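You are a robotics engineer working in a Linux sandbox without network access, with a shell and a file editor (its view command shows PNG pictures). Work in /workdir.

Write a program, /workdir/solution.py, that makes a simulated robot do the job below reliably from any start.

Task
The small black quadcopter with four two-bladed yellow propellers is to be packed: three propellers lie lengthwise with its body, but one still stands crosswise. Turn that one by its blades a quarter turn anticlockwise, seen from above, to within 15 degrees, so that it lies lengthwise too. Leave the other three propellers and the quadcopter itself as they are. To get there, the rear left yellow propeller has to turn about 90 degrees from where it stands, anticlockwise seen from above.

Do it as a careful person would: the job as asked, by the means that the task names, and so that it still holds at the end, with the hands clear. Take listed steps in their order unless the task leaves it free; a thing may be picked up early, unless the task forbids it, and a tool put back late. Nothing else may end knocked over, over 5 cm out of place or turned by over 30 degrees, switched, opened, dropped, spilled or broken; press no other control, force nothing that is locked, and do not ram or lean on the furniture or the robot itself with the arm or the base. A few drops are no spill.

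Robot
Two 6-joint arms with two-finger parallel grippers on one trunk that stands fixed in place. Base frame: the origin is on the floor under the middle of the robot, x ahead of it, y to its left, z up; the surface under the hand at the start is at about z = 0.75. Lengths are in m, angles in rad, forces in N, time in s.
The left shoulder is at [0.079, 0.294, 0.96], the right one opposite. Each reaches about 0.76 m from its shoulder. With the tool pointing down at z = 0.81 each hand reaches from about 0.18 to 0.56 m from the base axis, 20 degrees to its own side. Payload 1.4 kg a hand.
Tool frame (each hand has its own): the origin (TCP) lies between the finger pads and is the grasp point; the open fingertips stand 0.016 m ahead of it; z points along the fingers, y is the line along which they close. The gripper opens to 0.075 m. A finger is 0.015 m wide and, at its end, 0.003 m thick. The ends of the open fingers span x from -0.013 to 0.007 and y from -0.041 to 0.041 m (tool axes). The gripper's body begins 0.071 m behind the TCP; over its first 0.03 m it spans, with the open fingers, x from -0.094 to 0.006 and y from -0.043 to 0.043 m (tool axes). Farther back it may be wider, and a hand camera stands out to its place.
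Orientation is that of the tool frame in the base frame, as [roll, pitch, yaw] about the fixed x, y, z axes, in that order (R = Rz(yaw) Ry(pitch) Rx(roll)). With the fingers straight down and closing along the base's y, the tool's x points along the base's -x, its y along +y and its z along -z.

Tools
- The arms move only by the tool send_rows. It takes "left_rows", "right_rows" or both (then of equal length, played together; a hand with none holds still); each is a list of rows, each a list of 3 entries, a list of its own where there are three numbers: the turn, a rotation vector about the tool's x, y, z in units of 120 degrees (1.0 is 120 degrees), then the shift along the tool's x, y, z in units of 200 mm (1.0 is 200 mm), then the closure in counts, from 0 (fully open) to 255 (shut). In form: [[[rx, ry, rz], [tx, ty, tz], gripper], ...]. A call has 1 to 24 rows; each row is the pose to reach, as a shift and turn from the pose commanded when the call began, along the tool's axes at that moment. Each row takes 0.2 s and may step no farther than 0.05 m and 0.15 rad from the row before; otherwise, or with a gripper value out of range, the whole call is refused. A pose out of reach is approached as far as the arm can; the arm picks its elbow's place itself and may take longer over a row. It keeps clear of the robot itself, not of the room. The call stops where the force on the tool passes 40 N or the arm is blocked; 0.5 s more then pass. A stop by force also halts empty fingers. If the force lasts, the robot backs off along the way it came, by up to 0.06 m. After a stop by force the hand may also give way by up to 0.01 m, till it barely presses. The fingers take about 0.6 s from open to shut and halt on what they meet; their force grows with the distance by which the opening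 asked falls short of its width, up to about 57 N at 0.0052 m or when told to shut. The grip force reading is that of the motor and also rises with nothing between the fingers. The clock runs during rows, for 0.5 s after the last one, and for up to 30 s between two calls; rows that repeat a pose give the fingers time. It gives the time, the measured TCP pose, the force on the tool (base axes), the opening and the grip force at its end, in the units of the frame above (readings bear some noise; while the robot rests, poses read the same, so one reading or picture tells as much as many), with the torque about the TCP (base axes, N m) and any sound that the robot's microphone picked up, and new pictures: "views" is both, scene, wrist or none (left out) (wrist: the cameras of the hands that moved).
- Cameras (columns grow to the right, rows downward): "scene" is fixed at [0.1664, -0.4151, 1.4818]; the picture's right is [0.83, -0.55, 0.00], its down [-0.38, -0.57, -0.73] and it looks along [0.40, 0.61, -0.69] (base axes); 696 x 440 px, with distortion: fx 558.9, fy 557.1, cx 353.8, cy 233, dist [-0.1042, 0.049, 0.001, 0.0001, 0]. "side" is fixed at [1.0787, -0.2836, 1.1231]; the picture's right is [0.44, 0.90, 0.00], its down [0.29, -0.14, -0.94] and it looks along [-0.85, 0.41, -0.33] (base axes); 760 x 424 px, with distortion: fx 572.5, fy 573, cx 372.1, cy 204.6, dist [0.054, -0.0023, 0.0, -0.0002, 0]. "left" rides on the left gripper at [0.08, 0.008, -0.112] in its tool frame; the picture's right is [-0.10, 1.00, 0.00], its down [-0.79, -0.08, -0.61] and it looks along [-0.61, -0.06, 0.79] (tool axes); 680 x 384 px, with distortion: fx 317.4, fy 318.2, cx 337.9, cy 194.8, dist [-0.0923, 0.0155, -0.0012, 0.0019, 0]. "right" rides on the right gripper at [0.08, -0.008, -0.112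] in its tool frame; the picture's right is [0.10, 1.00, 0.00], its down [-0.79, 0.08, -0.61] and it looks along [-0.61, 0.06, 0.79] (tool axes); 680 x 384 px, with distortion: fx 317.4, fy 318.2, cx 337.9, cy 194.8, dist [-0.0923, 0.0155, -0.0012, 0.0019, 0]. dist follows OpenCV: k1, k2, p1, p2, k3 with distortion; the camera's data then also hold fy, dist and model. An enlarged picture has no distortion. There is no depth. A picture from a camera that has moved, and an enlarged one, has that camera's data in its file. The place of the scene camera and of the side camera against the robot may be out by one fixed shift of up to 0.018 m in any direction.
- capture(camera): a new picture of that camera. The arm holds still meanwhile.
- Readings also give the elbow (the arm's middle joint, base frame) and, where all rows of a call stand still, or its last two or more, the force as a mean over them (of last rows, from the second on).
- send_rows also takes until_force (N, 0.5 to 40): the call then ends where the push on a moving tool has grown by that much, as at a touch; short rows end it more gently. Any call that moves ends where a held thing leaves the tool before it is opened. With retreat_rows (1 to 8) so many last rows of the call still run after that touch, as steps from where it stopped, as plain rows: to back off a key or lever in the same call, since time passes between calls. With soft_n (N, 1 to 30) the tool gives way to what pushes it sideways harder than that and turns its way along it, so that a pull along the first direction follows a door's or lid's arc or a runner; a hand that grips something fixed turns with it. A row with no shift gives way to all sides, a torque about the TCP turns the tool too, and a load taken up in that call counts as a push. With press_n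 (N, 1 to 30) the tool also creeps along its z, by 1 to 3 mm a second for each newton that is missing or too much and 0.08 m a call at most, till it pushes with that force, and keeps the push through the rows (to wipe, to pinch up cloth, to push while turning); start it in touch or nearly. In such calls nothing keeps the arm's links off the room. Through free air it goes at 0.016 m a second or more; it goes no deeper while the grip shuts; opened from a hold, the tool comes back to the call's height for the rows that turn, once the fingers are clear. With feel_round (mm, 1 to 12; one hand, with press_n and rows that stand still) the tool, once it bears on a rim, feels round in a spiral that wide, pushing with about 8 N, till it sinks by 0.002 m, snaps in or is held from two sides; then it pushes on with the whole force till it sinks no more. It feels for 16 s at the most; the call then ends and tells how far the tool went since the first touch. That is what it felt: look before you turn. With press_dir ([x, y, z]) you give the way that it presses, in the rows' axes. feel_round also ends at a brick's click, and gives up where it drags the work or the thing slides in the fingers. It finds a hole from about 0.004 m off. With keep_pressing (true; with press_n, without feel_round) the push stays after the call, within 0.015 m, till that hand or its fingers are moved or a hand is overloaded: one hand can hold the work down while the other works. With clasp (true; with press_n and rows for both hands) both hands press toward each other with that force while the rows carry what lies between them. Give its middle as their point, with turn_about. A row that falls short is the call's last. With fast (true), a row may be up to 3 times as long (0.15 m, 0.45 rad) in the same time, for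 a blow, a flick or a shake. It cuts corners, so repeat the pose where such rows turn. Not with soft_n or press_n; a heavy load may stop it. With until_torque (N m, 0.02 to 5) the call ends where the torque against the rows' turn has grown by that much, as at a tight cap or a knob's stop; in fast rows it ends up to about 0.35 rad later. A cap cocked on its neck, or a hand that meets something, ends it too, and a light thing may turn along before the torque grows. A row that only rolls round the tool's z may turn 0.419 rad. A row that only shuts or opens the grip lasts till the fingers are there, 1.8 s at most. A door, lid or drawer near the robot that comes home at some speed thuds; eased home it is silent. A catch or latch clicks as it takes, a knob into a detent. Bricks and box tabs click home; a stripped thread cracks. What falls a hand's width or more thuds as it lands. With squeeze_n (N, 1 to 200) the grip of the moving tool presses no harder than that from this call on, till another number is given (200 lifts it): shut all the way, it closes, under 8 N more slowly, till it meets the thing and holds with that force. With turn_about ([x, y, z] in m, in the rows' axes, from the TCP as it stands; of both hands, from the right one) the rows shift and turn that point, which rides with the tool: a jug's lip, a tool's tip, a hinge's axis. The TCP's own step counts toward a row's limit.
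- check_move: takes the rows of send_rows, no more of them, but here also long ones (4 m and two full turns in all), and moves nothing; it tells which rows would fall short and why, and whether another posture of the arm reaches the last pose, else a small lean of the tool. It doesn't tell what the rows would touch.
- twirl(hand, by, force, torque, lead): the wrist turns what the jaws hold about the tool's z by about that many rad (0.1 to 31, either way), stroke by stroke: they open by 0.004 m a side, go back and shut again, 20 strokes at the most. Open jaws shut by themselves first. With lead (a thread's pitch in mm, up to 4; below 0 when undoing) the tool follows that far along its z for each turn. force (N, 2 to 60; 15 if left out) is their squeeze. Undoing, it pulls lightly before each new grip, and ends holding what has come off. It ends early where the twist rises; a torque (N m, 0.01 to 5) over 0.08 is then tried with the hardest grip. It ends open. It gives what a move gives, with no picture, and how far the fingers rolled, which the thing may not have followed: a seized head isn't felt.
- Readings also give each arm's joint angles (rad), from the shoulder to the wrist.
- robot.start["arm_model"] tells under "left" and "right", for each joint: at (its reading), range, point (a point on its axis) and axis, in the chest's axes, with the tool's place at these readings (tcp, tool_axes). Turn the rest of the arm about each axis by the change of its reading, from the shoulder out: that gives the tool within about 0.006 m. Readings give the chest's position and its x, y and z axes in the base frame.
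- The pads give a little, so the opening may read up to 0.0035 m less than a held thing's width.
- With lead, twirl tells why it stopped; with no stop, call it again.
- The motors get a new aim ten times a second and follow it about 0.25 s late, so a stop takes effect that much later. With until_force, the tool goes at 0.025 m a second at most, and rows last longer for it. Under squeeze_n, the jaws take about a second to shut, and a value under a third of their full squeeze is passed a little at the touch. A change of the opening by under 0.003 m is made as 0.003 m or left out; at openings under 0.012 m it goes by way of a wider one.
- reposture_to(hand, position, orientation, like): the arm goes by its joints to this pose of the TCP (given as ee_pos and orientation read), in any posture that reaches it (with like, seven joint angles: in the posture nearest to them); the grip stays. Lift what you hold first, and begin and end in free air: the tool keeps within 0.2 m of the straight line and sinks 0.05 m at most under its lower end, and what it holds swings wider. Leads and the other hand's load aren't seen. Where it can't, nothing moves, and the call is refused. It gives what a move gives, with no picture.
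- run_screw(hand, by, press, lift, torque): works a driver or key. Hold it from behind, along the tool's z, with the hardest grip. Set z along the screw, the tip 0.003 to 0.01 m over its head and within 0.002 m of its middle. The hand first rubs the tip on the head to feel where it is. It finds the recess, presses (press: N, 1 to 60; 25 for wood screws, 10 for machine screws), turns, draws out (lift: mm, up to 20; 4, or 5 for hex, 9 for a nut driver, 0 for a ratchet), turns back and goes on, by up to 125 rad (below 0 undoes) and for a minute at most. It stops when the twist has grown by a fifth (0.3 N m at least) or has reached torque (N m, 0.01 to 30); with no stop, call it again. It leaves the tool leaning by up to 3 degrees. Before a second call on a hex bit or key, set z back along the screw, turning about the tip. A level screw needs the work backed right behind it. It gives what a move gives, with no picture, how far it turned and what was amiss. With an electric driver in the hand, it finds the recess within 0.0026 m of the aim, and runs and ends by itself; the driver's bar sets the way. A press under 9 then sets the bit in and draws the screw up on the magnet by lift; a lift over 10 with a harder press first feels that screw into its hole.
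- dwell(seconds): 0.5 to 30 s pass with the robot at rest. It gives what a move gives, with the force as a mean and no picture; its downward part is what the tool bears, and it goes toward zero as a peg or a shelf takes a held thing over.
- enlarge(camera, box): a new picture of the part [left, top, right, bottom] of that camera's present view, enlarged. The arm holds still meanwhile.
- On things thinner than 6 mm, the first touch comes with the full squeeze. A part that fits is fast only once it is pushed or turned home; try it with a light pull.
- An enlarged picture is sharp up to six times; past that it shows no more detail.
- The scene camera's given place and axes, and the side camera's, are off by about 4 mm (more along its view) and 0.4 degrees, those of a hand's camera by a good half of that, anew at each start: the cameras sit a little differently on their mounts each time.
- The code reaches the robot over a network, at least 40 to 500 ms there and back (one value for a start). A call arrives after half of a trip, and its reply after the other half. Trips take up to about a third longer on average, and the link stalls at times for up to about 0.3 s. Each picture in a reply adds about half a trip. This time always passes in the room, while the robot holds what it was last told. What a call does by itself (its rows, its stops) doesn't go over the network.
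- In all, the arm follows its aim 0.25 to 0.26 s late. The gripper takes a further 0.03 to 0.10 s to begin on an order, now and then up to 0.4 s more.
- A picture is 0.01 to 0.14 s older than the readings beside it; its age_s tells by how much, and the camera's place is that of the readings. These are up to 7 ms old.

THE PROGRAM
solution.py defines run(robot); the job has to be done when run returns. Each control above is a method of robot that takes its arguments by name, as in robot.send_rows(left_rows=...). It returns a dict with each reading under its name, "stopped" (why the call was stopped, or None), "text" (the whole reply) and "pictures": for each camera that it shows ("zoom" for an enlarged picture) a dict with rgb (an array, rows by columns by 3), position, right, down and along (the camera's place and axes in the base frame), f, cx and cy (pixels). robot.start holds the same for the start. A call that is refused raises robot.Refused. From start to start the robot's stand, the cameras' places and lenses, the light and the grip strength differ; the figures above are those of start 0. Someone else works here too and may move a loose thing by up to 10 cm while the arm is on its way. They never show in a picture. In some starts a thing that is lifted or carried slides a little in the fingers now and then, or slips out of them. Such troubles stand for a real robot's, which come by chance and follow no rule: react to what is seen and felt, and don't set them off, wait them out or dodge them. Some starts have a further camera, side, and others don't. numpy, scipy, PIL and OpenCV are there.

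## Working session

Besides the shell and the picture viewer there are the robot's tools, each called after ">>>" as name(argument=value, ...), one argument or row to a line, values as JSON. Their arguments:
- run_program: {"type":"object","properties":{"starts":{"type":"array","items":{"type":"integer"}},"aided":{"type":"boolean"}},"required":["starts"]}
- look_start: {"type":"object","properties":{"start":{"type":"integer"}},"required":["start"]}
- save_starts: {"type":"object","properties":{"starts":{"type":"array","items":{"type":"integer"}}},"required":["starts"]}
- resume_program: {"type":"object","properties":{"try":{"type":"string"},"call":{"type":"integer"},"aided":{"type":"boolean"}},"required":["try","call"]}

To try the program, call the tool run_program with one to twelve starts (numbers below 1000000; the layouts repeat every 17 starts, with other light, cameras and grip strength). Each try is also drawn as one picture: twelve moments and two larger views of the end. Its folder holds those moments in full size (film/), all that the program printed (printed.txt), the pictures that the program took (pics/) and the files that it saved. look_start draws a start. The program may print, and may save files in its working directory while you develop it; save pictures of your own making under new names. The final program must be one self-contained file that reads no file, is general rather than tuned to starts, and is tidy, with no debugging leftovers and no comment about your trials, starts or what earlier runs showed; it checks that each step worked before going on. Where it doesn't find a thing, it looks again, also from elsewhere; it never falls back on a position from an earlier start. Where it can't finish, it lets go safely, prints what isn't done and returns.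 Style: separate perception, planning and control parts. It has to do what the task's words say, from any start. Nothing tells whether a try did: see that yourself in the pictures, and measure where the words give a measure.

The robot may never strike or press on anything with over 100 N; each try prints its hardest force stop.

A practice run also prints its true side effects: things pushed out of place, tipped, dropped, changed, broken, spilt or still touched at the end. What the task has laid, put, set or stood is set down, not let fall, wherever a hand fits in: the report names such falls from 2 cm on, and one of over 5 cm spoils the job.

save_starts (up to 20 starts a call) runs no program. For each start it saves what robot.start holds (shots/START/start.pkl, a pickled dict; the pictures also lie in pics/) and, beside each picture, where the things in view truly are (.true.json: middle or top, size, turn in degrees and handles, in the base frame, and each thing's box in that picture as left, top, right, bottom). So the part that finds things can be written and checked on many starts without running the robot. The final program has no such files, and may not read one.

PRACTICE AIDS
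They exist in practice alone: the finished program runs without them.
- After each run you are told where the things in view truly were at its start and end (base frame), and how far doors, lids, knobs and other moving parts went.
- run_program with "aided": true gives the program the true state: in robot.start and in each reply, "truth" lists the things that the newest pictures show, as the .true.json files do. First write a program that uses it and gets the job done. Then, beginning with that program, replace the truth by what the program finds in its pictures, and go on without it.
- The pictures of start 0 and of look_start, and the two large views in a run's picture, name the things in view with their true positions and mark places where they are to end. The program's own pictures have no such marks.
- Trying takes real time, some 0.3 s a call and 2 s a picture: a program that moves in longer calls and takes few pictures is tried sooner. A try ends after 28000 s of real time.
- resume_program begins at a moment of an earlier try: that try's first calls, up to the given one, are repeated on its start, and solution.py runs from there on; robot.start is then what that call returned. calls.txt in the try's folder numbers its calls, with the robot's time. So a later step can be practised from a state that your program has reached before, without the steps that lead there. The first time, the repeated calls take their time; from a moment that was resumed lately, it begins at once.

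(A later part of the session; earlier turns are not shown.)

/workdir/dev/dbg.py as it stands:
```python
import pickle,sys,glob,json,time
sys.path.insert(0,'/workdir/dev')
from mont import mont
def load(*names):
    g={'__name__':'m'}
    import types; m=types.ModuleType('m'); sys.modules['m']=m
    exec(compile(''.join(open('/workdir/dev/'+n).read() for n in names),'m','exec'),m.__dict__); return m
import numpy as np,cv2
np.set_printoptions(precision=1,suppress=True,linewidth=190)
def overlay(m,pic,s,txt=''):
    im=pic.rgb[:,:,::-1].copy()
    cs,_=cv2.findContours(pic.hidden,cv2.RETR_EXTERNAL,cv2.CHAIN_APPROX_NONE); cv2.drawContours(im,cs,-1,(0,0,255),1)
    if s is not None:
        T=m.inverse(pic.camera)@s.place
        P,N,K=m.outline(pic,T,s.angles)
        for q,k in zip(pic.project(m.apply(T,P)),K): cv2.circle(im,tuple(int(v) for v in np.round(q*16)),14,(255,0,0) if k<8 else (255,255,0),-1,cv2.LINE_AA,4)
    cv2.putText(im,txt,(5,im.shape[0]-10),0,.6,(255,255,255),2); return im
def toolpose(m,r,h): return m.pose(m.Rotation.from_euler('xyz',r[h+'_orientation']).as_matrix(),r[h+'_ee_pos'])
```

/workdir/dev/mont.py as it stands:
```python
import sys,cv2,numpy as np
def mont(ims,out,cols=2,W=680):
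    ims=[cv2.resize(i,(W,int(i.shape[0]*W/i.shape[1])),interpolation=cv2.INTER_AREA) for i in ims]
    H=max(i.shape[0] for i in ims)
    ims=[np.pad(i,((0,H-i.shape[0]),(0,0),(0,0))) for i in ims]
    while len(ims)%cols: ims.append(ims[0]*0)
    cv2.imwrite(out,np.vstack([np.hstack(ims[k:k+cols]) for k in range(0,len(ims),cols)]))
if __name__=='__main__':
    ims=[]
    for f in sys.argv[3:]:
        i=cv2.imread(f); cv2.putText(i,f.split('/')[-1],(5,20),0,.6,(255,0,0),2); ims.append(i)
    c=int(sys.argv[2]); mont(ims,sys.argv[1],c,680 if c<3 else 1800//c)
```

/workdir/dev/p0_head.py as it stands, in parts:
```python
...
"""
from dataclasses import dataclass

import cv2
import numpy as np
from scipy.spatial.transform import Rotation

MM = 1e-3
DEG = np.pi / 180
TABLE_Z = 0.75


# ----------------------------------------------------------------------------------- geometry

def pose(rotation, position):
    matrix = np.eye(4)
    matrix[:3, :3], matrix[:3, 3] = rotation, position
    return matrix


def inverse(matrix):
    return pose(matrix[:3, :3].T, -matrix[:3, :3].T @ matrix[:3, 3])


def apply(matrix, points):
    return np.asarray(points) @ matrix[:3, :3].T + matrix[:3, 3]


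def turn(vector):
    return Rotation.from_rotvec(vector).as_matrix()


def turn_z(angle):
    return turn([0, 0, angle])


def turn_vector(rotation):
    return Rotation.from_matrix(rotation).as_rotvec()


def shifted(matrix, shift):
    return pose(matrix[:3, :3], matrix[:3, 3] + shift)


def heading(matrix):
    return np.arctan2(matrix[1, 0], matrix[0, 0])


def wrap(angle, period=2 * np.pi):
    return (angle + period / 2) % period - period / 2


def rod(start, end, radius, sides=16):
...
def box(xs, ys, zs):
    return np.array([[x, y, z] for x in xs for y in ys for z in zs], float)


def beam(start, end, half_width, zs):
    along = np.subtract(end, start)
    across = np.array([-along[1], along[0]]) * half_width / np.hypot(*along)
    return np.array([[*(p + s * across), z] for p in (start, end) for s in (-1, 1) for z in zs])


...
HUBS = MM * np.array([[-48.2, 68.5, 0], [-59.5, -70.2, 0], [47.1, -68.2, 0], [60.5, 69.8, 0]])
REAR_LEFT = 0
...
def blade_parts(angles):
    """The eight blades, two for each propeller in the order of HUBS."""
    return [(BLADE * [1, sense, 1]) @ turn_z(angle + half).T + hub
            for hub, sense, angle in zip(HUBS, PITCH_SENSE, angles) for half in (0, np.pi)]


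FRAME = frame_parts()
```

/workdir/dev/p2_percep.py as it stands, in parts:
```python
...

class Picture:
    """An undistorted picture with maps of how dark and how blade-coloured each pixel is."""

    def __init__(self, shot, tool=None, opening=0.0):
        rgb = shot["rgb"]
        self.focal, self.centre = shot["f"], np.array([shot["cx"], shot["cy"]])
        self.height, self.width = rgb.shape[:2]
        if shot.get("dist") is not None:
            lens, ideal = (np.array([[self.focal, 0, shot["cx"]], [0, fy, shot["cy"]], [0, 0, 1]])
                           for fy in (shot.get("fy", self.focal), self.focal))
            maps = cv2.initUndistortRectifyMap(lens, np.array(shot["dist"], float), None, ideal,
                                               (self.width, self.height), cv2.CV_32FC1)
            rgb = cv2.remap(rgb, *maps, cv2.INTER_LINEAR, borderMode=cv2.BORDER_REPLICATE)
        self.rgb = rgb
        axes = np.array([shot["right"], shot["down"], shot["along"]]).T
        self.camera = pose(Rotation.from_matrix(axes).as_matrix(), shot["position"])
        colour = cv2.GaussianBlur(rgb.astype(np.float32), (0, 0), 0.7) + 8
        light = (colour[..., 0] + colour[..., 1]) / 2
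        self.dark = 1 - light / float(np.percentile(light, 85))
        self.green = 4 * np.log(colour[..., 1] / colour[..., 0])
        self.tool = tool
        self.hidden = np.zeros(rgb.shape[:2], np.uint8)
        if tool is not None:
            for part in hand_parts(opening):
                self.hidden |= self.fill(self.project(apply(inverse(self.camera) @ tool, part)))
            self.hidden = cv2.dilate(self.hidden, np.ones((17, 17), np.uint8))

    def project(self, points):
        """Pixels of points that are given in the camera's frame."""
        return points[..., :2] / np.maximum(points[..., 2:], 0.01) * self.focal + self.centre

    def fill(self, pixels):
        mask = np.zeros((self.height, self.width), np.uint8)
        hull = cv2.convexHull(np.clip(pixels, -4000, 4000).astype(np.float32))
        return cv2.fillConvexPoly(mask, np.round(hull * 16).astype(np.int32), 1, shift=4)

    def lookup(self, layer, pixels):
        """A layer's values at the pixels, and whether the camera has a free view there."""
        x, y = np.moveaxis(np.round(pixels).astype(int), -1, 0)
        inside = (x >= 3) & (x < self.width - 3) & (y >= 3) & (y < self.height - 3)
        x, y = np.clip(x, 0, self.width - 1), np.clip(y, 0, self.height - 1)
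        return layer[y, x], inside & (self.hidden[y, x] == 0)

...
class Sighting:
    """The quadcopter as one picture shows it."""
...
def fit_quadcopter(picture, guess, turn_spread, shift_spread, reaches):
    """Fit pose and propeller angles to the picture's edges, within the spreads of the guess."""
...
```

View /tmp/m0.png

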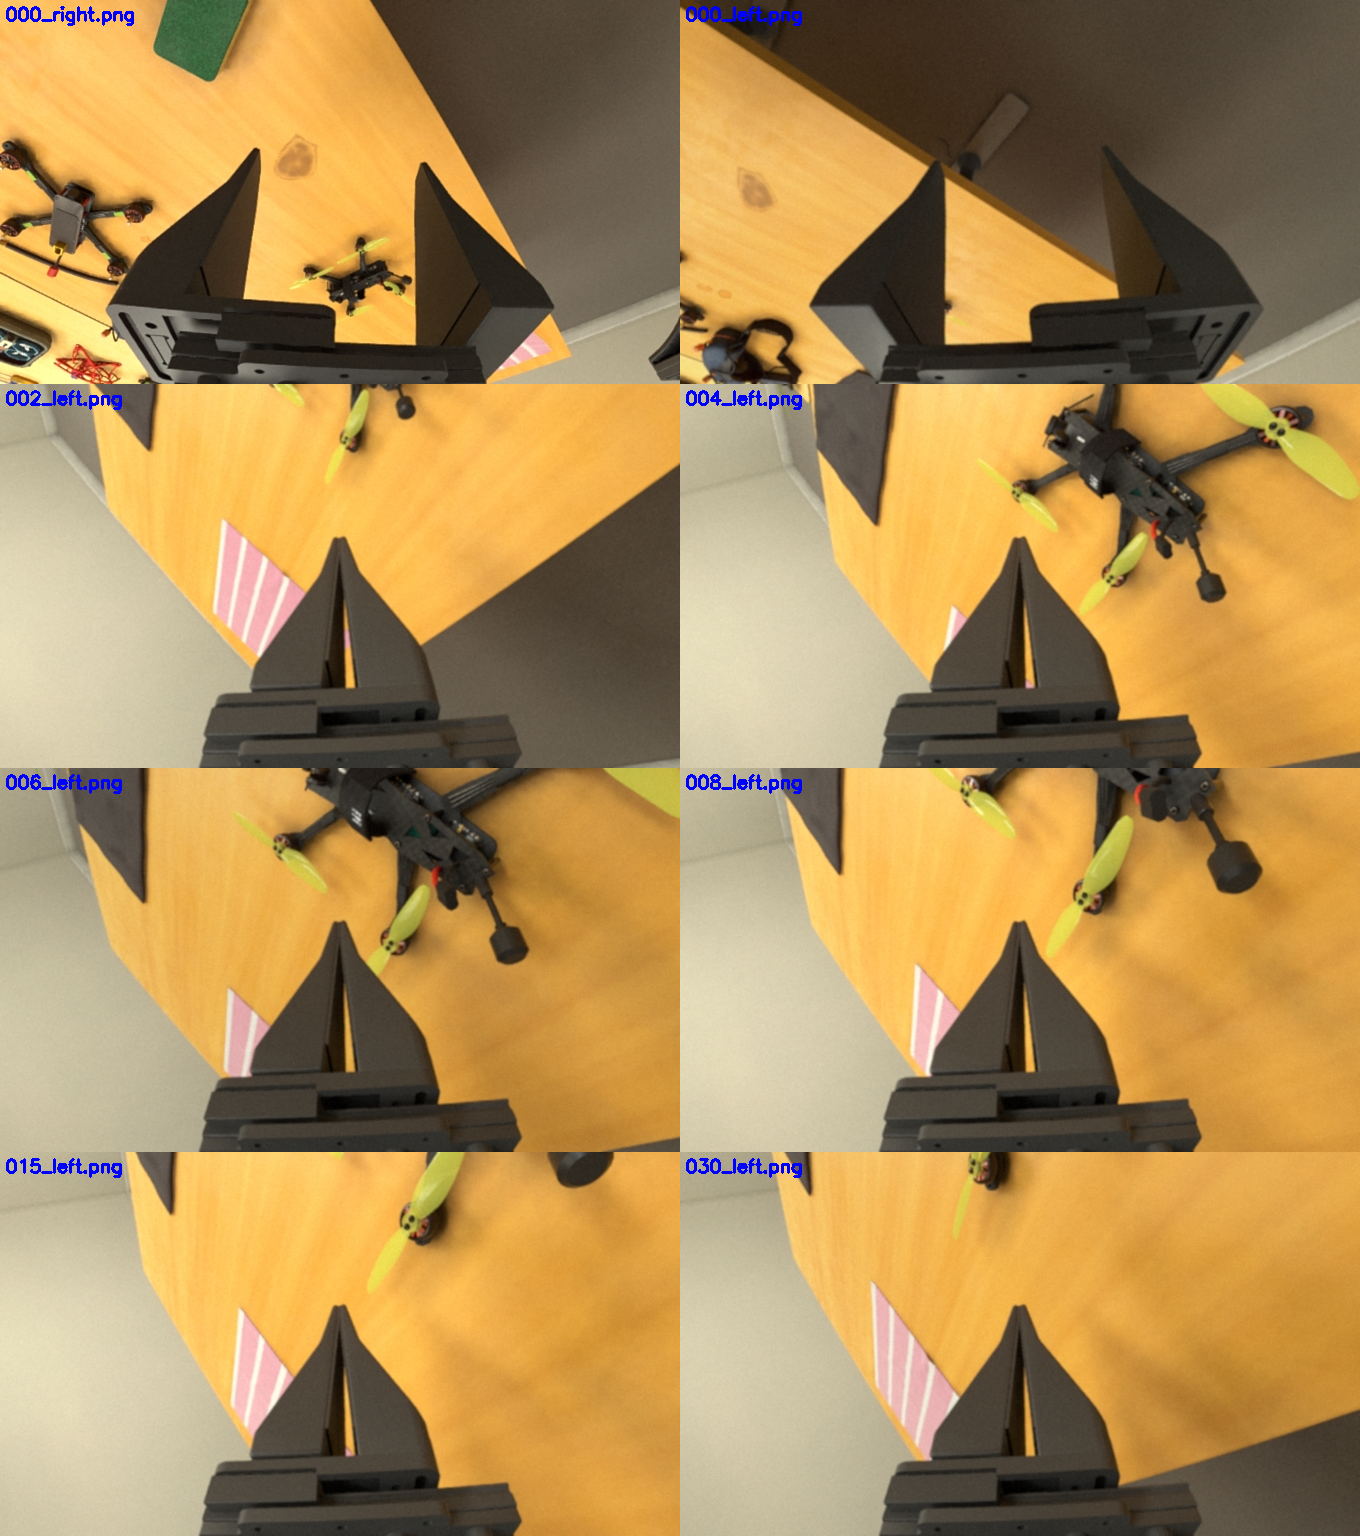

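```bash
cd /workdir; cat > dev/p1_hand.py <<'EOF'

FINGER_SECTIONS = MM * np.array([  # z, x from, x to, thickness of one finger; tool frame
    [15.6, -6, 6.7, 2.4], [-14, -22, 6.7, 7.6], [-40, -50, 6.7, 18.8], [-62, -92, 6.7, 25]])
FINGERTIP = MM * np.array([0, 0, 15.6])


def hand_parts(opening):
    """The fingers, and last their carriage, in the tool frame."""
    parts = []
    for side in (-1, 1):
        cuts = [box((x0, x1), (side * opening / 2, side * (opening / 2 + thick)), (z,))
                for z, x0, x1, thick in FINGER_SECTIONS]
        parts += [np.vstack(pair) for pair in zip(cuts, cuts[1:])]
    return parts + [MM * box((-94, 6), (-46, 46), (-92, -66))]


EOF
cat > dev/p3_search.py <<'EOF'
def blade_probes(hub, angle):
    """Points on a propeller's blades, and as many on the table beside them."""
    radii = np.array([-42, -32, -21, 21, 32, 42])
    on = MM * np.array([[r, 0, 20] for r in radii for _ in range(2)])
    beside = MM * np.array([[r, side, 20] for r in radii for side in (-14, 14)])
    return [points @ turn_z(angle).T + hub for points in (on, beside)]


def frame_probes():
    """Points on the black frame, and points on the table round it."""
    on = [MM * np.array([x, 0, 20]) for x in range(-50, 51, 20)] + [MM * np.array([-93, 1, 50])] * 2
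    beside = [MM * np.array([x, y, 10]) for x, y in ((0, 52), (0, -52), (90, 0), (85, 25), (85, -25))]
    for hub in HUBS:
        outward = hub / np.linalg.norm(hub)
        on += [hub * share + [0, 0, 10 * MM] for share in (0.55, 0.75, 1, 1)]
        beside += [hub + turn_z(angle * DEG) @ outward * 26 * MM + [0, 0, 10 * MM]
                   for angle in (-130, -60, 0, 60, 130)]
    return np.array(on), np.array(beside)


def likely_places(picture, angles, count, cell=4 * MM, margin=32):
    """The poses on the table at which the picture looks most like the quadcopter."""
    xs, ys = np.arange(0.1, 1.1, cell), np.arange(-0.75, 0.75, cell)
    probes = [("black", point, sign / len(points))
              for sign, points in zip((1, -1), frame_probes()) for point in points]
    for hub, angle in zip(HUBS, angles):
        probes += [("yellow", point, sign / len(points) / 4)
                   for sign, points in zip((1, -1), blade_probes(hub, angle)) for point in points]
    points = np.array([point for _, point, _ in probes])
    rows, columns = len(xs) - 2 * margin, len(ys) - 2 * margin
    best, best_yaw, best_z = np.zeros((3, rows, columns), np.float32)
    for z in TABLE_Z + np.array([-0.03, 0, 0.03]):
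        maps = {}
        for layer, height in {(layer, point[2]) for layer, point, _ in probes}:
            grid = np.stack(np.broadcast_arrays(xs[:, None], ys, z + height), -1)
            values, free = picture.lookup(getattr(picture, layer),
                                          picture.project(apply(inverse(picture.camera), grid)))
            maps[layer, height] = cv2.GaussianBlur(values * free, (0, 0), 0.8)
        for yaw in np.arange(0, 360, 5) * DEG:
            score = np.zeros((rows, columns), np.float32)
            cells = margin + np.round(points @ turn_z(yaw).T / cell).astype(int)
            for (layer, point, weight), (i, j, _) in zip(probes, cells):
                score = cv2.scaleAdd(maps[layer, point[2]][i:i + rows, j:j + columns], weight, score)
            better = score > best
            best[better], best_yaw[better], best_z[better] = score[better], yaw, z
    places = []
    for _ in range(count):
        i, j = np.unravel_index(best.argmax(), best.shape)
        places.append((best[i, j], pose(turn_z(best_yaw[i, j]), [xs[i + margin], ys[j + margin], best_z[i, j]])))
        best[max(i - 8, 0):i + 9, max(j - 8, 0):j + 9] = 0
    return places


EOF
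python - <<'EOF'
s=open('/workdir/dev/p2_percep.py').read()
s=s.replace("""        self.tool = tool
""","""        self.black = np.clip((self.dark - 0.3) / 0.35, 0, 1)
        wood = np.percentile(self.green[self.dark < 0.4], 15)
        self.yellow = np.clip(self.green - wood - 0.15, 0, 0.6) / 0.6 * (1 - self.black)
""")
open('/workdir/dev/p2_percep.py','w').write(s)
EOF
cat > /tmp/t.py <<'EOF'
exec(open('/workdir/dev/dbg.py').read())
m=load('p0_head.py','p1_hand.py','p2_percep.py','p3_search.py')
ims=[]
for s in (0,1,2,5,8,11):
    st=pickle.load(open(f'shots/{s}/start.pkl','rb'))
    for c in ('scene','right'):
        p=m.Picture(st['pictures'][c]); ims.append(np.dstack([p.black*255,p.yellow*255,p.yellow*255]).astype(np.uint8))
mont(ims,'/tmp/m0.png',4,450)
for s in range(17):
    st=pickle.load(open(f'shots/{s}/start.pkl','rb'))
    true=np.array((.6788,-.0405) if s in(0,3,6,9) else (.6078,-.0405) if s in (1,4,7,10) else (.6435,-.076))
    for c,shot in st['pictures'].items():
        p=m.Picture(shot,*( (toolpose(m,st,c),st[c+'_opening']) if c in('left','right') else ()))
        t=time.time(); L=m.likely_places(p,np.radians([90,0,0,0]),3)
        print(s,c,'%.1fs'%(time.time()-t),' | '.join('%.2f d%3.0f y%4.0f'%(v,1000*np.linalg.norm(P[:2,3]-true),np.degrees(m.heading(P))) for v,P in L))
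EOF
python /tmp/t.py
```

```text
Traceback (most recent call last):
  File "/tmp/t.py", line 14, in <module>
    t=time.time(); L=m.likely_places(p,np.radians([90,0,0,0]),3)
                     ~~~~~~~~~~~~~~~^^^^^^^^^^^^^^^^^^^^^^^^^^^^
  File "m", line 320, in likely_places
cv2.error: OpenCV(4.12.0) /io/opencv/modules/core/src/matmul.dispatch.cpp:657: error: (-215:Assertion failed) src1.size == src2.size in function 'scaleAdd'
```

View /tmp/m0.png

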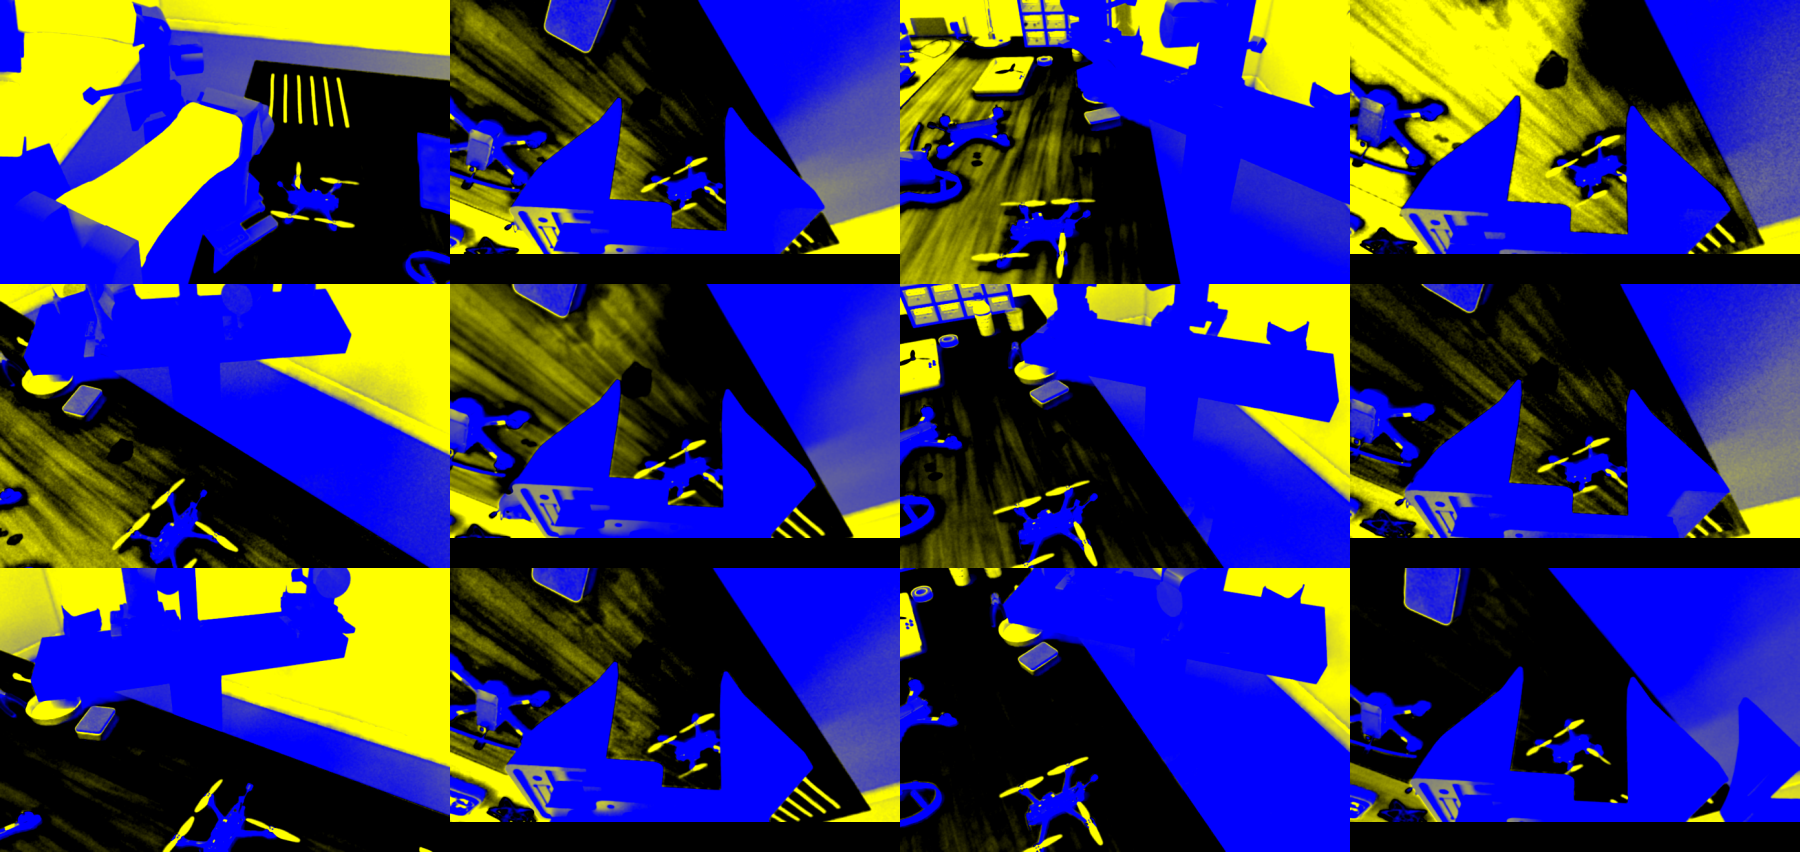

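```bash
cd /workdir; python - <<'EOF'
s=open('/workdir/dev/p2_percep.py').read()
s=s.replace("""        self.black = np.clip((self.dark - 0.3) / 0.35, 0, 1)
        wood = np.percentile(self.green[self.dark < 0.4], 15)
        self.yellow = np.clip(self.green - wood - 0.15, 0, 0.6) / 0.6 * (1 - self.black)
""","")
open('/workdir/dev/p2_percep.py','w').write(s)
EOF
cat > dev/p3_search.py <<'EOF'
def blade_probes(hub, angle):
    """Points on a propeller's blades, and points on the table beside them."""
    radii = (-42, -32, -21, 21, 32, 42)
    on = MM * np.array([[r, 0, 20] for r in radii])
    beside = MM * np.array([[r, side, 20] for r in radii for side in (-14, 14)])
    return [points @ turn_z(angle).T + hub for points in (on, beside)]


def frame_probes():
    """Points on the black frame, and points on the table round it."""
    on = [MM * np.array([x, 0, 20]) for x in range(-50, 51, 20)] + [MM * np.array([-93, 1, 50])] * 2
    beside = [MM * np.array([x, y, 10]) for x, y in ((0, 52), (0, -52), (90, 0), (85, 25), (85, -25))]
    for hub in HUBS:
        outward = hub / np.linalg.norm(hub)
        on += [hub * share + [0, 0, 10 * MM] for share in (0.55, 0.75, 1, 1)]
        beside += [hub + turn_z(angle * DEG) @ outward * 26 * MM + [0, 0, 10 * MM]
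                   for angle in (-130, -60, 0, 60, 130)]
    return np.array(on), np.array(beside)


def plan_view(picture, kind, xs, ys, z):
    """A map of the level z that is high on narrow "frame" or "blade" coloured things."""
    grid = np.stack(np.broadcast_arrays(xs[:, None], ys, z), -1)
    pixels = picture.project(apply(inverse(picture.camera), grid))
    (dark, free), (green, _) = (picture.lookup(layer, pixels) for layer in (picture.dark, picture.green))
    layer, cells = (dark, 21) if kind == "frame" else (green, 9)
    rise = cv2.morphologyEx(layer, cv2.MORPH_TOPHAT, np.ones((cells, cells), np.uint8))
    level = np.clip((rise - 0.1) / 0.4, 0, 1) * free * (kind == "frame" or dark < 0.5)
    return cv2.GaussianBlur(level, (0, 0), 0.8)


def likely_places(picture, angles, count, cell=4 * MM, margin=34):
    """The poses on the table at which the picture looks most like the quadcopter."""
    xs, ys = np.arange(0.1, 1.1, cell), np.arange(-0.75, 0.75, cell)
    groups = [("frame", 1, frame_probes())]
    groups += [("blade", 0.25, blade_probes(hub, angle)) for hub, angle in zip(HUBS, angles)]
    probes = [(kind, point, sign * share / len(points)) for kind, share, both in groups
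              for sign, points in zip((1, -1), both) for point in points]
    points = np.array([point for _, point, _ in probes])
    rows, columns = len(xs) - 2 * margin, len(ys) - 2 * margin
    best, best_yaw, best_z = np.zeros((3, rows, columns), np.float32)
    for z in TABLE_Z + np.array([-0.03, 0, 0.03]):
        maps = {(kind, height): plan_view(picture, kind, xs, ys, z + height)
                for kind, height in {(kind, point[2]) for kind, point, _ in probes}}
        for yaw in np.arange(0, 360, 5) * DEG:
            score = np.zeros((rows, columns), np.float32)
            cells = margin + np.round(points @ turn_z(yaw).T / cell).astype(int)
            for (kind, point, weight), (i, j, _) in zip(probes, cells):
                score = cv2.scaleAdd(maps[kind, point[2]][i:i + rows, j:j + columns], weight, score)
            better = score > best
            best[better], best_yaw[better], best_z[better] = score[better], yaw, z
    places = []
    for _ in range(count):
        i, j = np.unravel_index(best.argmax(), best.shape)
        places.append((best[i, j], pose(turn_z(best_yaw[i, j]), [xs[i + margin], ys[j + margin], best_z[i, j]])))
        best[max(i - 8, 0):i + 9, max(j - 8, 0):j + 9] = 0
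    return places


EOF
sed -i '3,8d' /tmp/t.py; python /tmp/t.py
```

```text
0 scene 0.4s 1.54 d 12 y -45 | 0.71 d351 y-130 | 0.69 d461 y-130
0 right 0.4s 1.15 d 18 y -45 | 1.12 d 40 y -45 | 0.95 d 41 y -45
0 left 0.4s 0.50 d448 y  35 | 0.46 d372 y  35 | 0.39 d302 y  30
0 side 0.4s 1.02 d 23 y -45 | 1.01 d 22 y -45 | 0.77 d 63 y -45
1 scene 0.4s 1.51 d 22 y -45 | 0.99 d 22 y -40 | 0.82 d 60 y -45
1 right 0.4s 1.12 d 16 y -45 | 0.90 d 20 y -45 | 0.84 d 52 y -45
1 left 0.4s 0.47 d322 y 175 | 0.46 d379 y 170 | 0.46 d381 y  70
1 side 0.4s 1.10 d 10 y -45 | 1.03 d 48 y -45 | 0.78 d 67 y -45
2 scene 0.4s 1.36 d 18 y -45 | 1.07 d 21 y -45 | 0.54 d 61 y -45
2 right 0.4s 1.03 d 45 y -45 | 1.01 d 10 y -45 | 0.88 d 28 y -45
2 left 0.4s 0.62 d391 y 170 | 0.58 d368 y-140 | 0.54 d423 y-140
2 side 0.4s 0.90 d 33 y -45 | 0.89 d 25 y -45 | 0.57 d 80 y -45
3 scene 0.4s 1.59 d  5 y -45 | 0.65 d 67 y -45 | 0.59 d 50 y-100
3 right 0.4s 0.81 d 22 y -45 | 0.80 d 62 y -45 | 0.76 d 19 y -45
3 left 0.3s 0.48 d259 y 100 | 0.45 d326 y 105 | 0.43 d371 y-125
3 side 0.4s 1.45 d 34 y -45 | 1.35 d 27 y -45 | 1.11 d 95 y -45
4 scene 0.4s 1.45 d  2 y -45 | 0.72 d 39 y -45 | 0.57 d413 y -30
4 right 0.3s 1.13 d 27 y -45 | 1.02 d 21 y -45 | 0.93 d 59 y -45
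4 left 0.3s 0.51 d 36 y -50 | 0.46 d356 y-105 | 0.44 d406 y 100
4 side 0.3s 1.39 d 28 y -45 | 1.22 d 34 y -45 | 0.92 d 94 y -45
5 scene 0.4s 1.45 d 10 y -45 | 1.10 d 42 y -45 | 0.54 d 40 y 160
5 right 0.4s 1.08 d 21 y -50 | 1.04 d 23 y -50 | 0.87 d 55 y -50
5 left 0.4s 0.46 d443 y-110 | 0.46 d405 y -65 | 0.46 d393 y  25
5 side 0.4s 1.04 d 18 y -45 | 0.80 d 25 y -45 | 0.58 d 80 y -45
6 scene 0.4s 1.48 d  2 y -45 | 0.85 d 36 y -50 | 0.65 d 64 y -45
6 right 0.3s 0.97 d 34 y -50 | 0.93 d 23 y -50 | 0.78 d 52 y -50
6 left 0.3s 0.57 d589 y -55 | 0.53 d260 y -40 | 0.52 d425 y -50
6 side 0.3s 1.27 d 21 y -45 | 1.22 d 26 y -45 | 1.00 d 64 y -45
7 scene 0.4s 0.84 d  8 y -45 | 0.73 d 36 y -35 | 0.63 d399 y-130
7 right 0.3s 1.06 d 21 y -45 | 0.93 d 16 y -45 | 0.90 d 57 y -45
7 left 0.3s 0.53 d380 y -25 | 0.49 d325 y-100 | 0.43 d441 y -25
7 side 0.3s 1.27 d 17 y -45 | 1.15 d 38 y -45 | 0.92 d 73 y -45
8 scene 0.3s 1.22 d 10 y -45 | 0.99 d 39 y -45 | 0.51 d 52 y 175
8 right 0.3s 1.22 d 18 y -45 | 1.01 d 30 y -45 | 0.94 d 49 y -45
8 left 0.3s 0.41 d351 y -35 | 0.40 d254 y-105 | 0.40 d224 y 105
8 side 0.3s 1.28 d 25 y -45 | 1.21 d 28 y -45 | 1.07 d 81 y -45
9 scene 0.3s 1.54 d 11 y -45 | 0.85 d 50 y -45 | 0.82 d 27 y -45
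9 right 0.3s 0.81 d 34 y -45 | 0.80 d 14 y -50 | 0.72 d 43 y -45
9 left 0.3s 0.49 d523 y-135 | 0.48 d388 y -25 | 0.46 d448 y-135
9 side 0.3s 1.05 d 25 y -45 | 1.00 d 22 y -45 | 0.64 d 68 y -45
10 scene 0.3s 1.33 d  7 y -45 | 0.72 d 33 y -40 | 0.58 d424 y -25
10 right 0.3s 1.46 d 14 y -45 | 0.95 d 40 y -50 | 0.72 d 85 y 135
10 left 0.3s 0.44 d242 y 115 | 0.41 d310 y 150 | 0.41 d373 y 155
10 side 0.4s 1.44 d 13 y -45 | 1.34 d 36 y -45 | 1.22 d 59 y -45
11 scene 0.4s 1.46 d  4 y -45 | 0.80 d 39 y -45 | 0.57 d 58 y -45
11 right 0.5s 1.33 d 14 y -45 | 1.23 d 37 y -45 | 1.05 d 42 y -45
11 left 0.4s 0.42 d358 y 165 | 0.40 d422 y 105 | 0.40 d291 y 155
11 side 0.4s 1.14 d 14 y -45 | 0.80 d 47 y -45 | 0.58 d 69 y -45
12 scene 0.4s 1.29 d 21 y -45 | 0.80 d 16 y -50 | 0.68 d 57 y -40
12 right 0.4s 1.20 d  8 y -45 | 1.04 d 29 y -40 | 0.90 d 44 y -45
12 left 0.4s 0.54 d372 y -20 | 0.43 d430 y -25 | 0.42 d443 y  75
12 side 0.4s 1.03 d 11 y -45 | 0.94 d 39 y -45 | 0.68 d 63 y -45
13 scene 0.4s 1.52 d 10 y -45 | 0.65 d 62 y -45 | 0.62 d408 y -30
13 right 0.4s 0.95 d 19 y -50 | 0.89 d 53 y -50 | 0.89 d 27 y -50
13 left 0.4s 0.67 d294 y -55 | 0.63 d323 y -50 | 0.60 d309 y -55
13 side 0.4s 1.24 d 18 y -45 | 1.07 d 46 y -45 | 0.99 d 83 y -45
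14 scene 0.4s 1.34 d  4 y -45 | 1.00 d 39 y -45 | 0.54 d 49 y 165
14 right 0.4s 1.17 d 16 y -50 | 1.11 d 21 y -50 | 0.92 d 52 y -50
14 left 0.4s 0.47 d453 y-135 | 0.45 d414 y -10 | 0.43 d518 y  65
14 side 0.4s 1.19 d 50 y -45 | 1.16 d 13 y -45 | 0.80 d118 y -45
15 scene 0.4s 1.60 d 16 y -45 | 1.30 d 27 y -45 | 1.08 d 50 y -45
15 right 0.4s 1.36 d  6 y -45 | 1.07 d 37 y -45 | 1.04 d 36 y -45
15 left 0.4s 0.58 d306 y -30 | 0.53 d365 y -30 | 0.52 d251 y -35
15 side 0.4s 0.89 d 17 y -45 | 0.83 d 27 y -45 | 0.56 d 76 y -45
16 scene 0.4s 1.24 d  8 y -45 | 1.06 d 46 y -45 | 0.52 d 45 y-165
16 right 0.4s 1.23 d 22 y -45 | 1.00 d 42 y -50 | 0.64 d 92 y 135
16 left 0.4s 0.44 d436 y  35 | 0.41 d453 y-105 | 0.39 d370 y  30
16 side 0.3s 1.18 d 15 y -45 | 1.07 d 38 y -45 | 0.77 d 67 y -40
```

```bash
cd /workdir; python - <<'EOF'
s=open('/workdir/dev/p0_head.py').read()
s=s.replace("""    return Rotation.from_rotvec(vector).as_matrix()""","""    return cv2.Rodrigues(np.asarray(vector, float))[0]""")
s=s.replace("from dataclasses import dataclass\n","from dataclasses import dataclass\nfrom itertools import product\n")
s=s.replace("from scipy.spatial.transform import Rotation\n","from scipy.ndimage import distance_transform_edt\nfrom scipy.spatial.transform import Rotation\n")
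s=s.replace("TABLE_Z = 0.75\n",'''TABLE_Z = 0.75


class Trouble(Exception):
    """A step did not work out."""
''')
s=s.replace('''def beam(''','''def cloud(parts, spacing=5 * MM):
    """Points that fill convex parts: along all lines between their corners."""
    points = np.vstack([np.linspace(a, b, 2 + int(np.linalg.norm(b - a) / spacing))
                        for part in parts for k, a in enumerate(part) for b in part[:k]])
    return points[np.unique(np.round(points / spacing), axis=0, return_index=True)[1]]


def beam(''')
open('/workdir/dev/p0_head.py','w').write(s)
s=open('/workdir/dev/p3_search.py').read()
s=s[:s.index('    places = []')].replace('def likely_places(picture, angles, count, cell','def likely_place(picture, angles, cell').replace('"""The poses on the table at which the picture looks most like the quadcopter."""','"""The pose on the table at which the picture looks most like the quadcopter, and its score."""')
s+='''    i, j = np.unravel_index(best.argmax(), best.shape)
    return pose(turn_z(best_yaw[i, j]), [xs[i + margin], ys[j + margin], best_z[i, j]]), best[i, j]


def search(pictures, angles):
    """A rough sighting from whichever picture shows the quadcopter best, or None."""
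    place, score = max((likely_place(picture, angles) for picture in pictures), key=lambda hit: hit[1])
    return Sighting(place, np.array(angles)) if score > 0.8 else None


def scan_angle(picture, place, number, near):
    """The angle, within a quarter turn of `near`, at which a propeller's blades show best."""
    to_camera = inverse(picture.camera) @ place
    candidates = near + np.arange(-90, 90, 2) * DEG
    scores = []
    for angle in candidates:
        on, beside = (picture.project(apply(to_camera, points))
                      for points in blade_probes(HUBS[number], angle))
        (green, free), (dark, _) = (picture.lookup(layer, on) for layer in (picture.green, picture.dark))
        wood = picture.lookup(picture.green, beside)[0].reshape(-1, 2).min(1)
        scores.append((np.clip(green - wood, 0, 0.6) * free * (dark < 0.5)).sum())
    return candidates[np.argmax(cv2.GaussianBlur(np.array(scores), (1, 0), 1.5))]


def measure(picture, guess, turn_spread, shift_spread):
    """Refine a sighting in a close picture; None unless it shows the rear left propeller clearly."""
    guess = fit_quadcopter(picture, guess, turn_spread, shift_spread, (24, 20, 16, 12, 9))
    guess.angles[REAR_LEFT] = scan_angle(picture, guess.place, REAR_LEFT, guess.angles[REAR_LEFT])
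    sighting = fit_quadcopter(picture, guess, turn_spread, shift_spread, (12, 9, 6, 4, 3, 3))
    clear = sighting.blade_seen[REAR_LEFT] >= 15 and sighting.blade_match[REAR_LEFT] > 0.55
    return sighting if clear and sighting.frame_match > 0.25 else None


'''
open('/workdir/dev/p3_search.py','w').write(s)
EOF
cat > dev/p4_plan.py <<'EOF'
# ----------------------------------------------------------------------------------- planning

PUSH_RADIUS = 38 * MM       # where along the blade the fingertips push
PUSH_HEIGHT = 19.5 * MM     # of the blade's edge there
TIP_HEIGHT = 9.5 * MM       # of the fingertips' lowest corner
LEAD = 18 * DEG             # the blade runs this far ahead of the fingertips' middle
RUN_UP = 50 * DEG           # the fingertips come down this far behind the blade


class Hand:
    """One arm's kinematics, and the bulk and field of view of its shut hand."""

    def __init__(self, start, name):
        model = start["arm_model"][name]
        chest = pose(np.array(start["chest axes"]).T, start["chest position"])
        self.name = name
        self.used = np.linalg.norm(model["axis"], axis=1) > 0.5
        self.home, self.limits, points, axes = (np.array(model[key])[self.used]
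                                                for key in ("at", "range", "point", "axis"))
        self.points = apply(chest, points)
        self.axes = axes @ chest[:3, :3].T / np.linalg.norm(axes, axis=1, keepdims=True)
        self.tool = chest @ pose(Rotation.from_matrix(np.transpose(model["tool_axes"])).as_matrix(),
                                 model["tcp"])
        self.view = Picture(start["pictures"][name], tool_reading(start, name))
        self.camera = inverse(tool_reading(start, name)) @ self.view.camera
        lens = self.camera[:3, 3]
        wrist = rod([-0.044, 0, -0.08], [-0.044, 0, -0.2], 0.032, 8)
        housing = rod(lens, lens - 0.025 * self.camera[:3, 2], 0.016, 8)
        stalk = rod(lens - [0, 0, 0.013], [-0.02, 0, lens[2] - 0.013], 0.005, 4)
        self.bulk = cloud(hand_parts(0.0) + [wrist, housing, stalk], 7 * MM)

    def forward(self, joints):
        """The tool's pose and Jacobian at these joint angles."""
        link, axes, points = np.eye(4), [], []
        for axis, point, change in zip(self.axes, self.points, joints - self.home):
            axes.append(link[:3, :3] @ axis)
            points.append(apply(link, point))
            rotation = turn(axis * change)
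            link = link @ pose(rotation, point - rotation @ point)
        tool = link @ self.tool
        return tool, np.hstack([np.cross(axes, tool[:3, 3] - points), axes]).T

    def solve(self, target, seed=None, roomy=False):
        """Joint angles for a tool pose, or None.  A roomy posture leaves reach for corrections."""
        low, high = (self.limits + np.array([1, -1]) * (0.12 if roomy else 0.03)).T
        low[2] = 0.6 if roomy else 0.2
        joints = self.home if seed is None else seed
        for _ in range(20):
            tool, jacobian = self.forward(joints)
            error = np.r_[target[:3, 3] - tool[:3, 3], turn_vector(target[:3, :3] @ tool[:3, :3].T)]
            if np.linalg.norm(error) < 5e-5:
                return joints
            step = np.linalg.solve(jacobian.T @ jacobian + 1e-6 * np.eye(6), jacobian.T @ error)
            joints = np.clip(joints + step / max(1, 2 * np.abs(step).max()), low, high)
        return None

    def attitude(self, spot, swing, tilt, roll):
        """Fingers leaning outward by tilt, swung from the arm's line to the spot, and rolled."""
        x, y, _ = spot - self.points[0]
        return turn_z(np.arctan2(y, x) + swing) @ turn([0, np.pi - tilt, 0]) @ turn_z(roll)

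    def sees(self, tool, points):
        """The share of the points that the camera has in free view."""
        pixels = self.view.project(apply(inverse(tool @ self.camera), points))
        return self.view.lookup(self.view.hidden, pixels)[1].mean()


class Sweep:
    """The fingertips' arc round the motor.  A bearing is the angle on it, counted like the blade's."""

    def __init__(self, hand, place, rotation, half, sense):
        self.hand, self.rotation, self.half, self.sense = hand, rotation, half, sense
        upward = place[:3, 2] @ rotation
        lowest = (np.vstack(hand_parts(0.0)[::3][:2]) - FINGERTIP) @ upward
        self.pusher = FINGERTIP + [-1.5 * MM, 0, (PUSH_HEIGHT - TIP_HEIGHT + lowest.min()) / upward[2]]

    def tool(self, place, bearing, lift=0.0):
        spot = HUBS[REAR_LEFT] + turn_z(bearing + self.half) @ [PUSH_RADIUS, 0, PUSH_HEIGHT + lift]
        return pose(self.rotation, apply(place, spot) - self.rotation @ self.pusher)

    def whereabouts(self, place, tool, near):
        """The fingertips' bearing, radius and lift with the tool at this pose."""
        x, y, z = apply(inverse(place) @ tool, self.pusher) - HUBS[REAR_LEFT]
        return near + wrap(np.arctan2(y, x) - self.half - near), np.hypot(x, y), z - PUSH_HEIGHT


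class Obstacles:
    """Distances to all of the quadcopter but the blades that are to be turned, in its frame."""
    CORNER, CELL, SHAPE = np.array([-0.2, -0.2, 0.0]), 2.5 * MM, (160, 160, 40)

    def __init__(self, angles):
        blades = [part for k, part in enumerate(blade_parts(angles)) if k // 2 != REAR_LEFT]
        caps = [rod(hub + [0, 0, 17 * MM], hub + [0, 0, 25 * MM], 7 * MM, 8) for hub in HUBS]
        empty = np.ones(self.SHAPE, bool)
        empty[self.cells(cloud(FRAME + blades + caps, self.CELL))] = False
        self.distances = distance_transform_edt(empty) * self.CELL

    def cells(self, points):
        cells = np.round((points - self.CORNER) / self.CELL).astype(int)
        return tuple(np.clip(cells, 0, np.subtract(self.SHAPE, 1)).T)

    def clearance(self, points):
        return self.distances[self.cells(points)].min()


def plan_sweep(hands, sighting, goal):
    """The reachable sweep with the most room round the hand and the best view of the propeller."""
    place, angle = sighting.place, sighting.angles[REAR_LEFT]
    sense = np.sign(goal - angle)
    bearings = np.linspace(angle - sense * RUN_UP, goal - sense * LEAD, 5)
    obstacles, hub = Obstacles(sighting.angles), apply(place, HUBS[REAR_LEFT])
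    watched = [apply(place, blade_probes(HUBS[REAR_LEFT], sense * max(sense * angle, sense * b + LEAD))[0])
               for b in bearings]
    options = []
    for hand, half, swing, tilt, roll in product(hands, (0, np.pi), (0, -20, 20, -40, 40),
                                                 range(20, 61, 4), (-100, -85, -50, 0, 50, 85, 100)):
        sweep = Sweep(hand, place, hand.attitude(hub, swing * DEG, tilt * DEG, roll * DEG), half, sense)
        tools = [sweep.tool(place, bearing) for bearing in bearings]
        bulks = [apply(inverse(place) @ tool, hand.bulk) for tool in tools]
        above_table = bulks[0][hand.bulk[:, 2] < -0.03, 2].min() - 5 * MM
        room = min(above_table, *map(obstacles.clearance, bulks))
        views = [hand.sees(tool, points) for tool, points in zip(tools, watched)]
        if room > 5 * MM and min(views) > 0.4:
            merit = min(room / (14 * MM), 1) + np.mean(views) - (tilt + abs(swing)) / 200
            options.append((merit, sweep, tools))
    for _, sweep, tools in sorted(options, key=lambda option: -option[0]):
        raised = [shifted(tool, [0, 0, 0.06]) for tool in (tools[0], tools[-1])]
        if all(sweep.hand.solve(tool, roomy=True) is not None for tool in tools + raised):
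            return sweep
    raise Trouble("no hand can reach the propeller with room to spare")


def plan_look(hand, sighting, like, distance):
    """A tool pose, turned much like `like`, from which the camera sees most of the quadcopter."""
    middle = sighting.place[:3, 3]
    points = apply(sighting.place, np.vstack(blade_parts(sighting.angles) + [frame_probes()[0]]))
    options = []
    for tilt, roll, right, down, scale in product(range(0, 71, 10), (-100, -50, 0, 50, 100),
                                                  np.arange(-0.6, 0.61, 0.15), (-0.35, -0.25, -0.15),
                                                  (1, 1.15, 1.3)):
        rotation = hand.attitude(middle, 0, tilt * DEG, roll * DEG)
        ray = np.array([right, down, 1]) / np.linalg.norm([right, down, 1])
        tool = pose(rotation, middle - rotation @ apply(hand.camera, ray * distance * scale))
        if apply(tool, hand.bulk)[:, 2].min() > TABLE_Z + 0.11:
            unlike = np.linalg.norm(turn_vector(rotation @ like.T))
            options.append((hand.sees(tool, points) - 0.15 * unlike - 0.2 * scale, tool))
    for _, tool in sorted(options, key=lambda option: -option[0]):
        if hand.solve(tool, roomy=True) is not None:
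            return tool
    raise Trouble("no hand can bring its camera to the quadcopter")


EOF
python - <<'EOF'
s=open('/workdir/dev/p2_percep.py').read()
s=s.replace('''class Picture:''','''def tool_reading(reply, name):
    return pose(Rotation.from_euler("xyz", reply[name + "_orientation"]).as_matrix(), reply[name + "_ee_pos"])


class Picture:''')
open('/workdir/dev/p2_percep.py','w').write(s)
EOF
cat > /tmp/t.py <<'EOF'
exec(open('/workdir/dev/dbg.py').read())
m=load('p0_head.py','p1_hand.py','p2_percep.py','p3_search.py','p4_plan.py')
st=pickle.load(open('shots/0/start.pkl','rb')); H=[m.Hand(st,h) for h in('left','right')]; print(len(H[0].bulk))
def desc(h,R,p):
    z=R[:,2]; tilt=np.arccos(-z[2]); hd=np.arctan2(z[1],z[0]); R0=m.turn_z(hd)@m.turn([0,np.pi-tilt,0]); roll=m.turn_vector(R0.T@R)[2]; return '%s hd %.0f tilt %.0f roll %.0f'%(h.name,*np.degrees([hd,tilt,roll]))
def render(h,T,D,ang,txt):
    pic=h.view; im=np.full((384,680,3),200,np.uint8); C=m.inverse(T@h.camera)@D
    for p in m.FRAME: im[pic.fill(pic.project(m.apply(C,p)))>0]=40
    for p in m.blade_parts(ang): im[pic.fill(pic.project(m.apply(C,p)))>0]=(0,220,200)
    for p in m.hand_parts(0): im[pic.fill(pic.project(m.apply(m.inverse(h.camera),p)))>0]=(120,60,60)
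    cv2.putText(im,txt,(5,370),0,.8,(0,0,255),2); return im
ims=[]
for xy,a in (((.6788,-.0405),93),((.6078,-.0405),93),((.6435,-.076),93),((.6788,-.0405),200),((.6078,-.0405),200)):
    D=m.pose(m.turn_z(-np.pi/4),[*xy,.75]); s=m.Sighting(D,np.radians([a,0,0,0])); t=time.time()
    sw=m.plan_sweep(H,s,np.radians(181)); t1=time.time(); L=m.plan_look(sw.hand,s,sw.rotation,.22)
    print(xy,a,desc(sw.hand,sw.rotation,0),'half',sw.half,'pusher',sw.pusher*1000,'look',desc(sw.hand,L[:3,:3],0),(L[:3,3]-D[:3,3])*1000,'%.1f %.1f s'%(t1-t,time.time()-t1))
    ims.append(render(sw.hand,L,D,s.angles,'look'))
    for b,ang in ((a-sw.sense*50,a),((a+181)/2-sw.sense*18,(a+181)/2),(181-sw.sense*18,181)): ims.append(render(sw.hand,sw.tool(D,np.radians(b)),D,np.radians([ang,0,0,0]),str(b)))
mont(ims,'/tmp/m0.png',4,420)
EOF
python /tmp/t.py
```

```text
1636Traceback (most recent call last):
  File "/tmp/t.py", line 15, in <module>
    sw=m.plan_sweep(H,s,np.radians(181)); t1=time.time(); L=m.plan_look(sw.hand,s,sw.rotation,.22)
  File "m", line 505, in plan_sweep
m.Trouble: no hand can reach the propeller with room to spare
```

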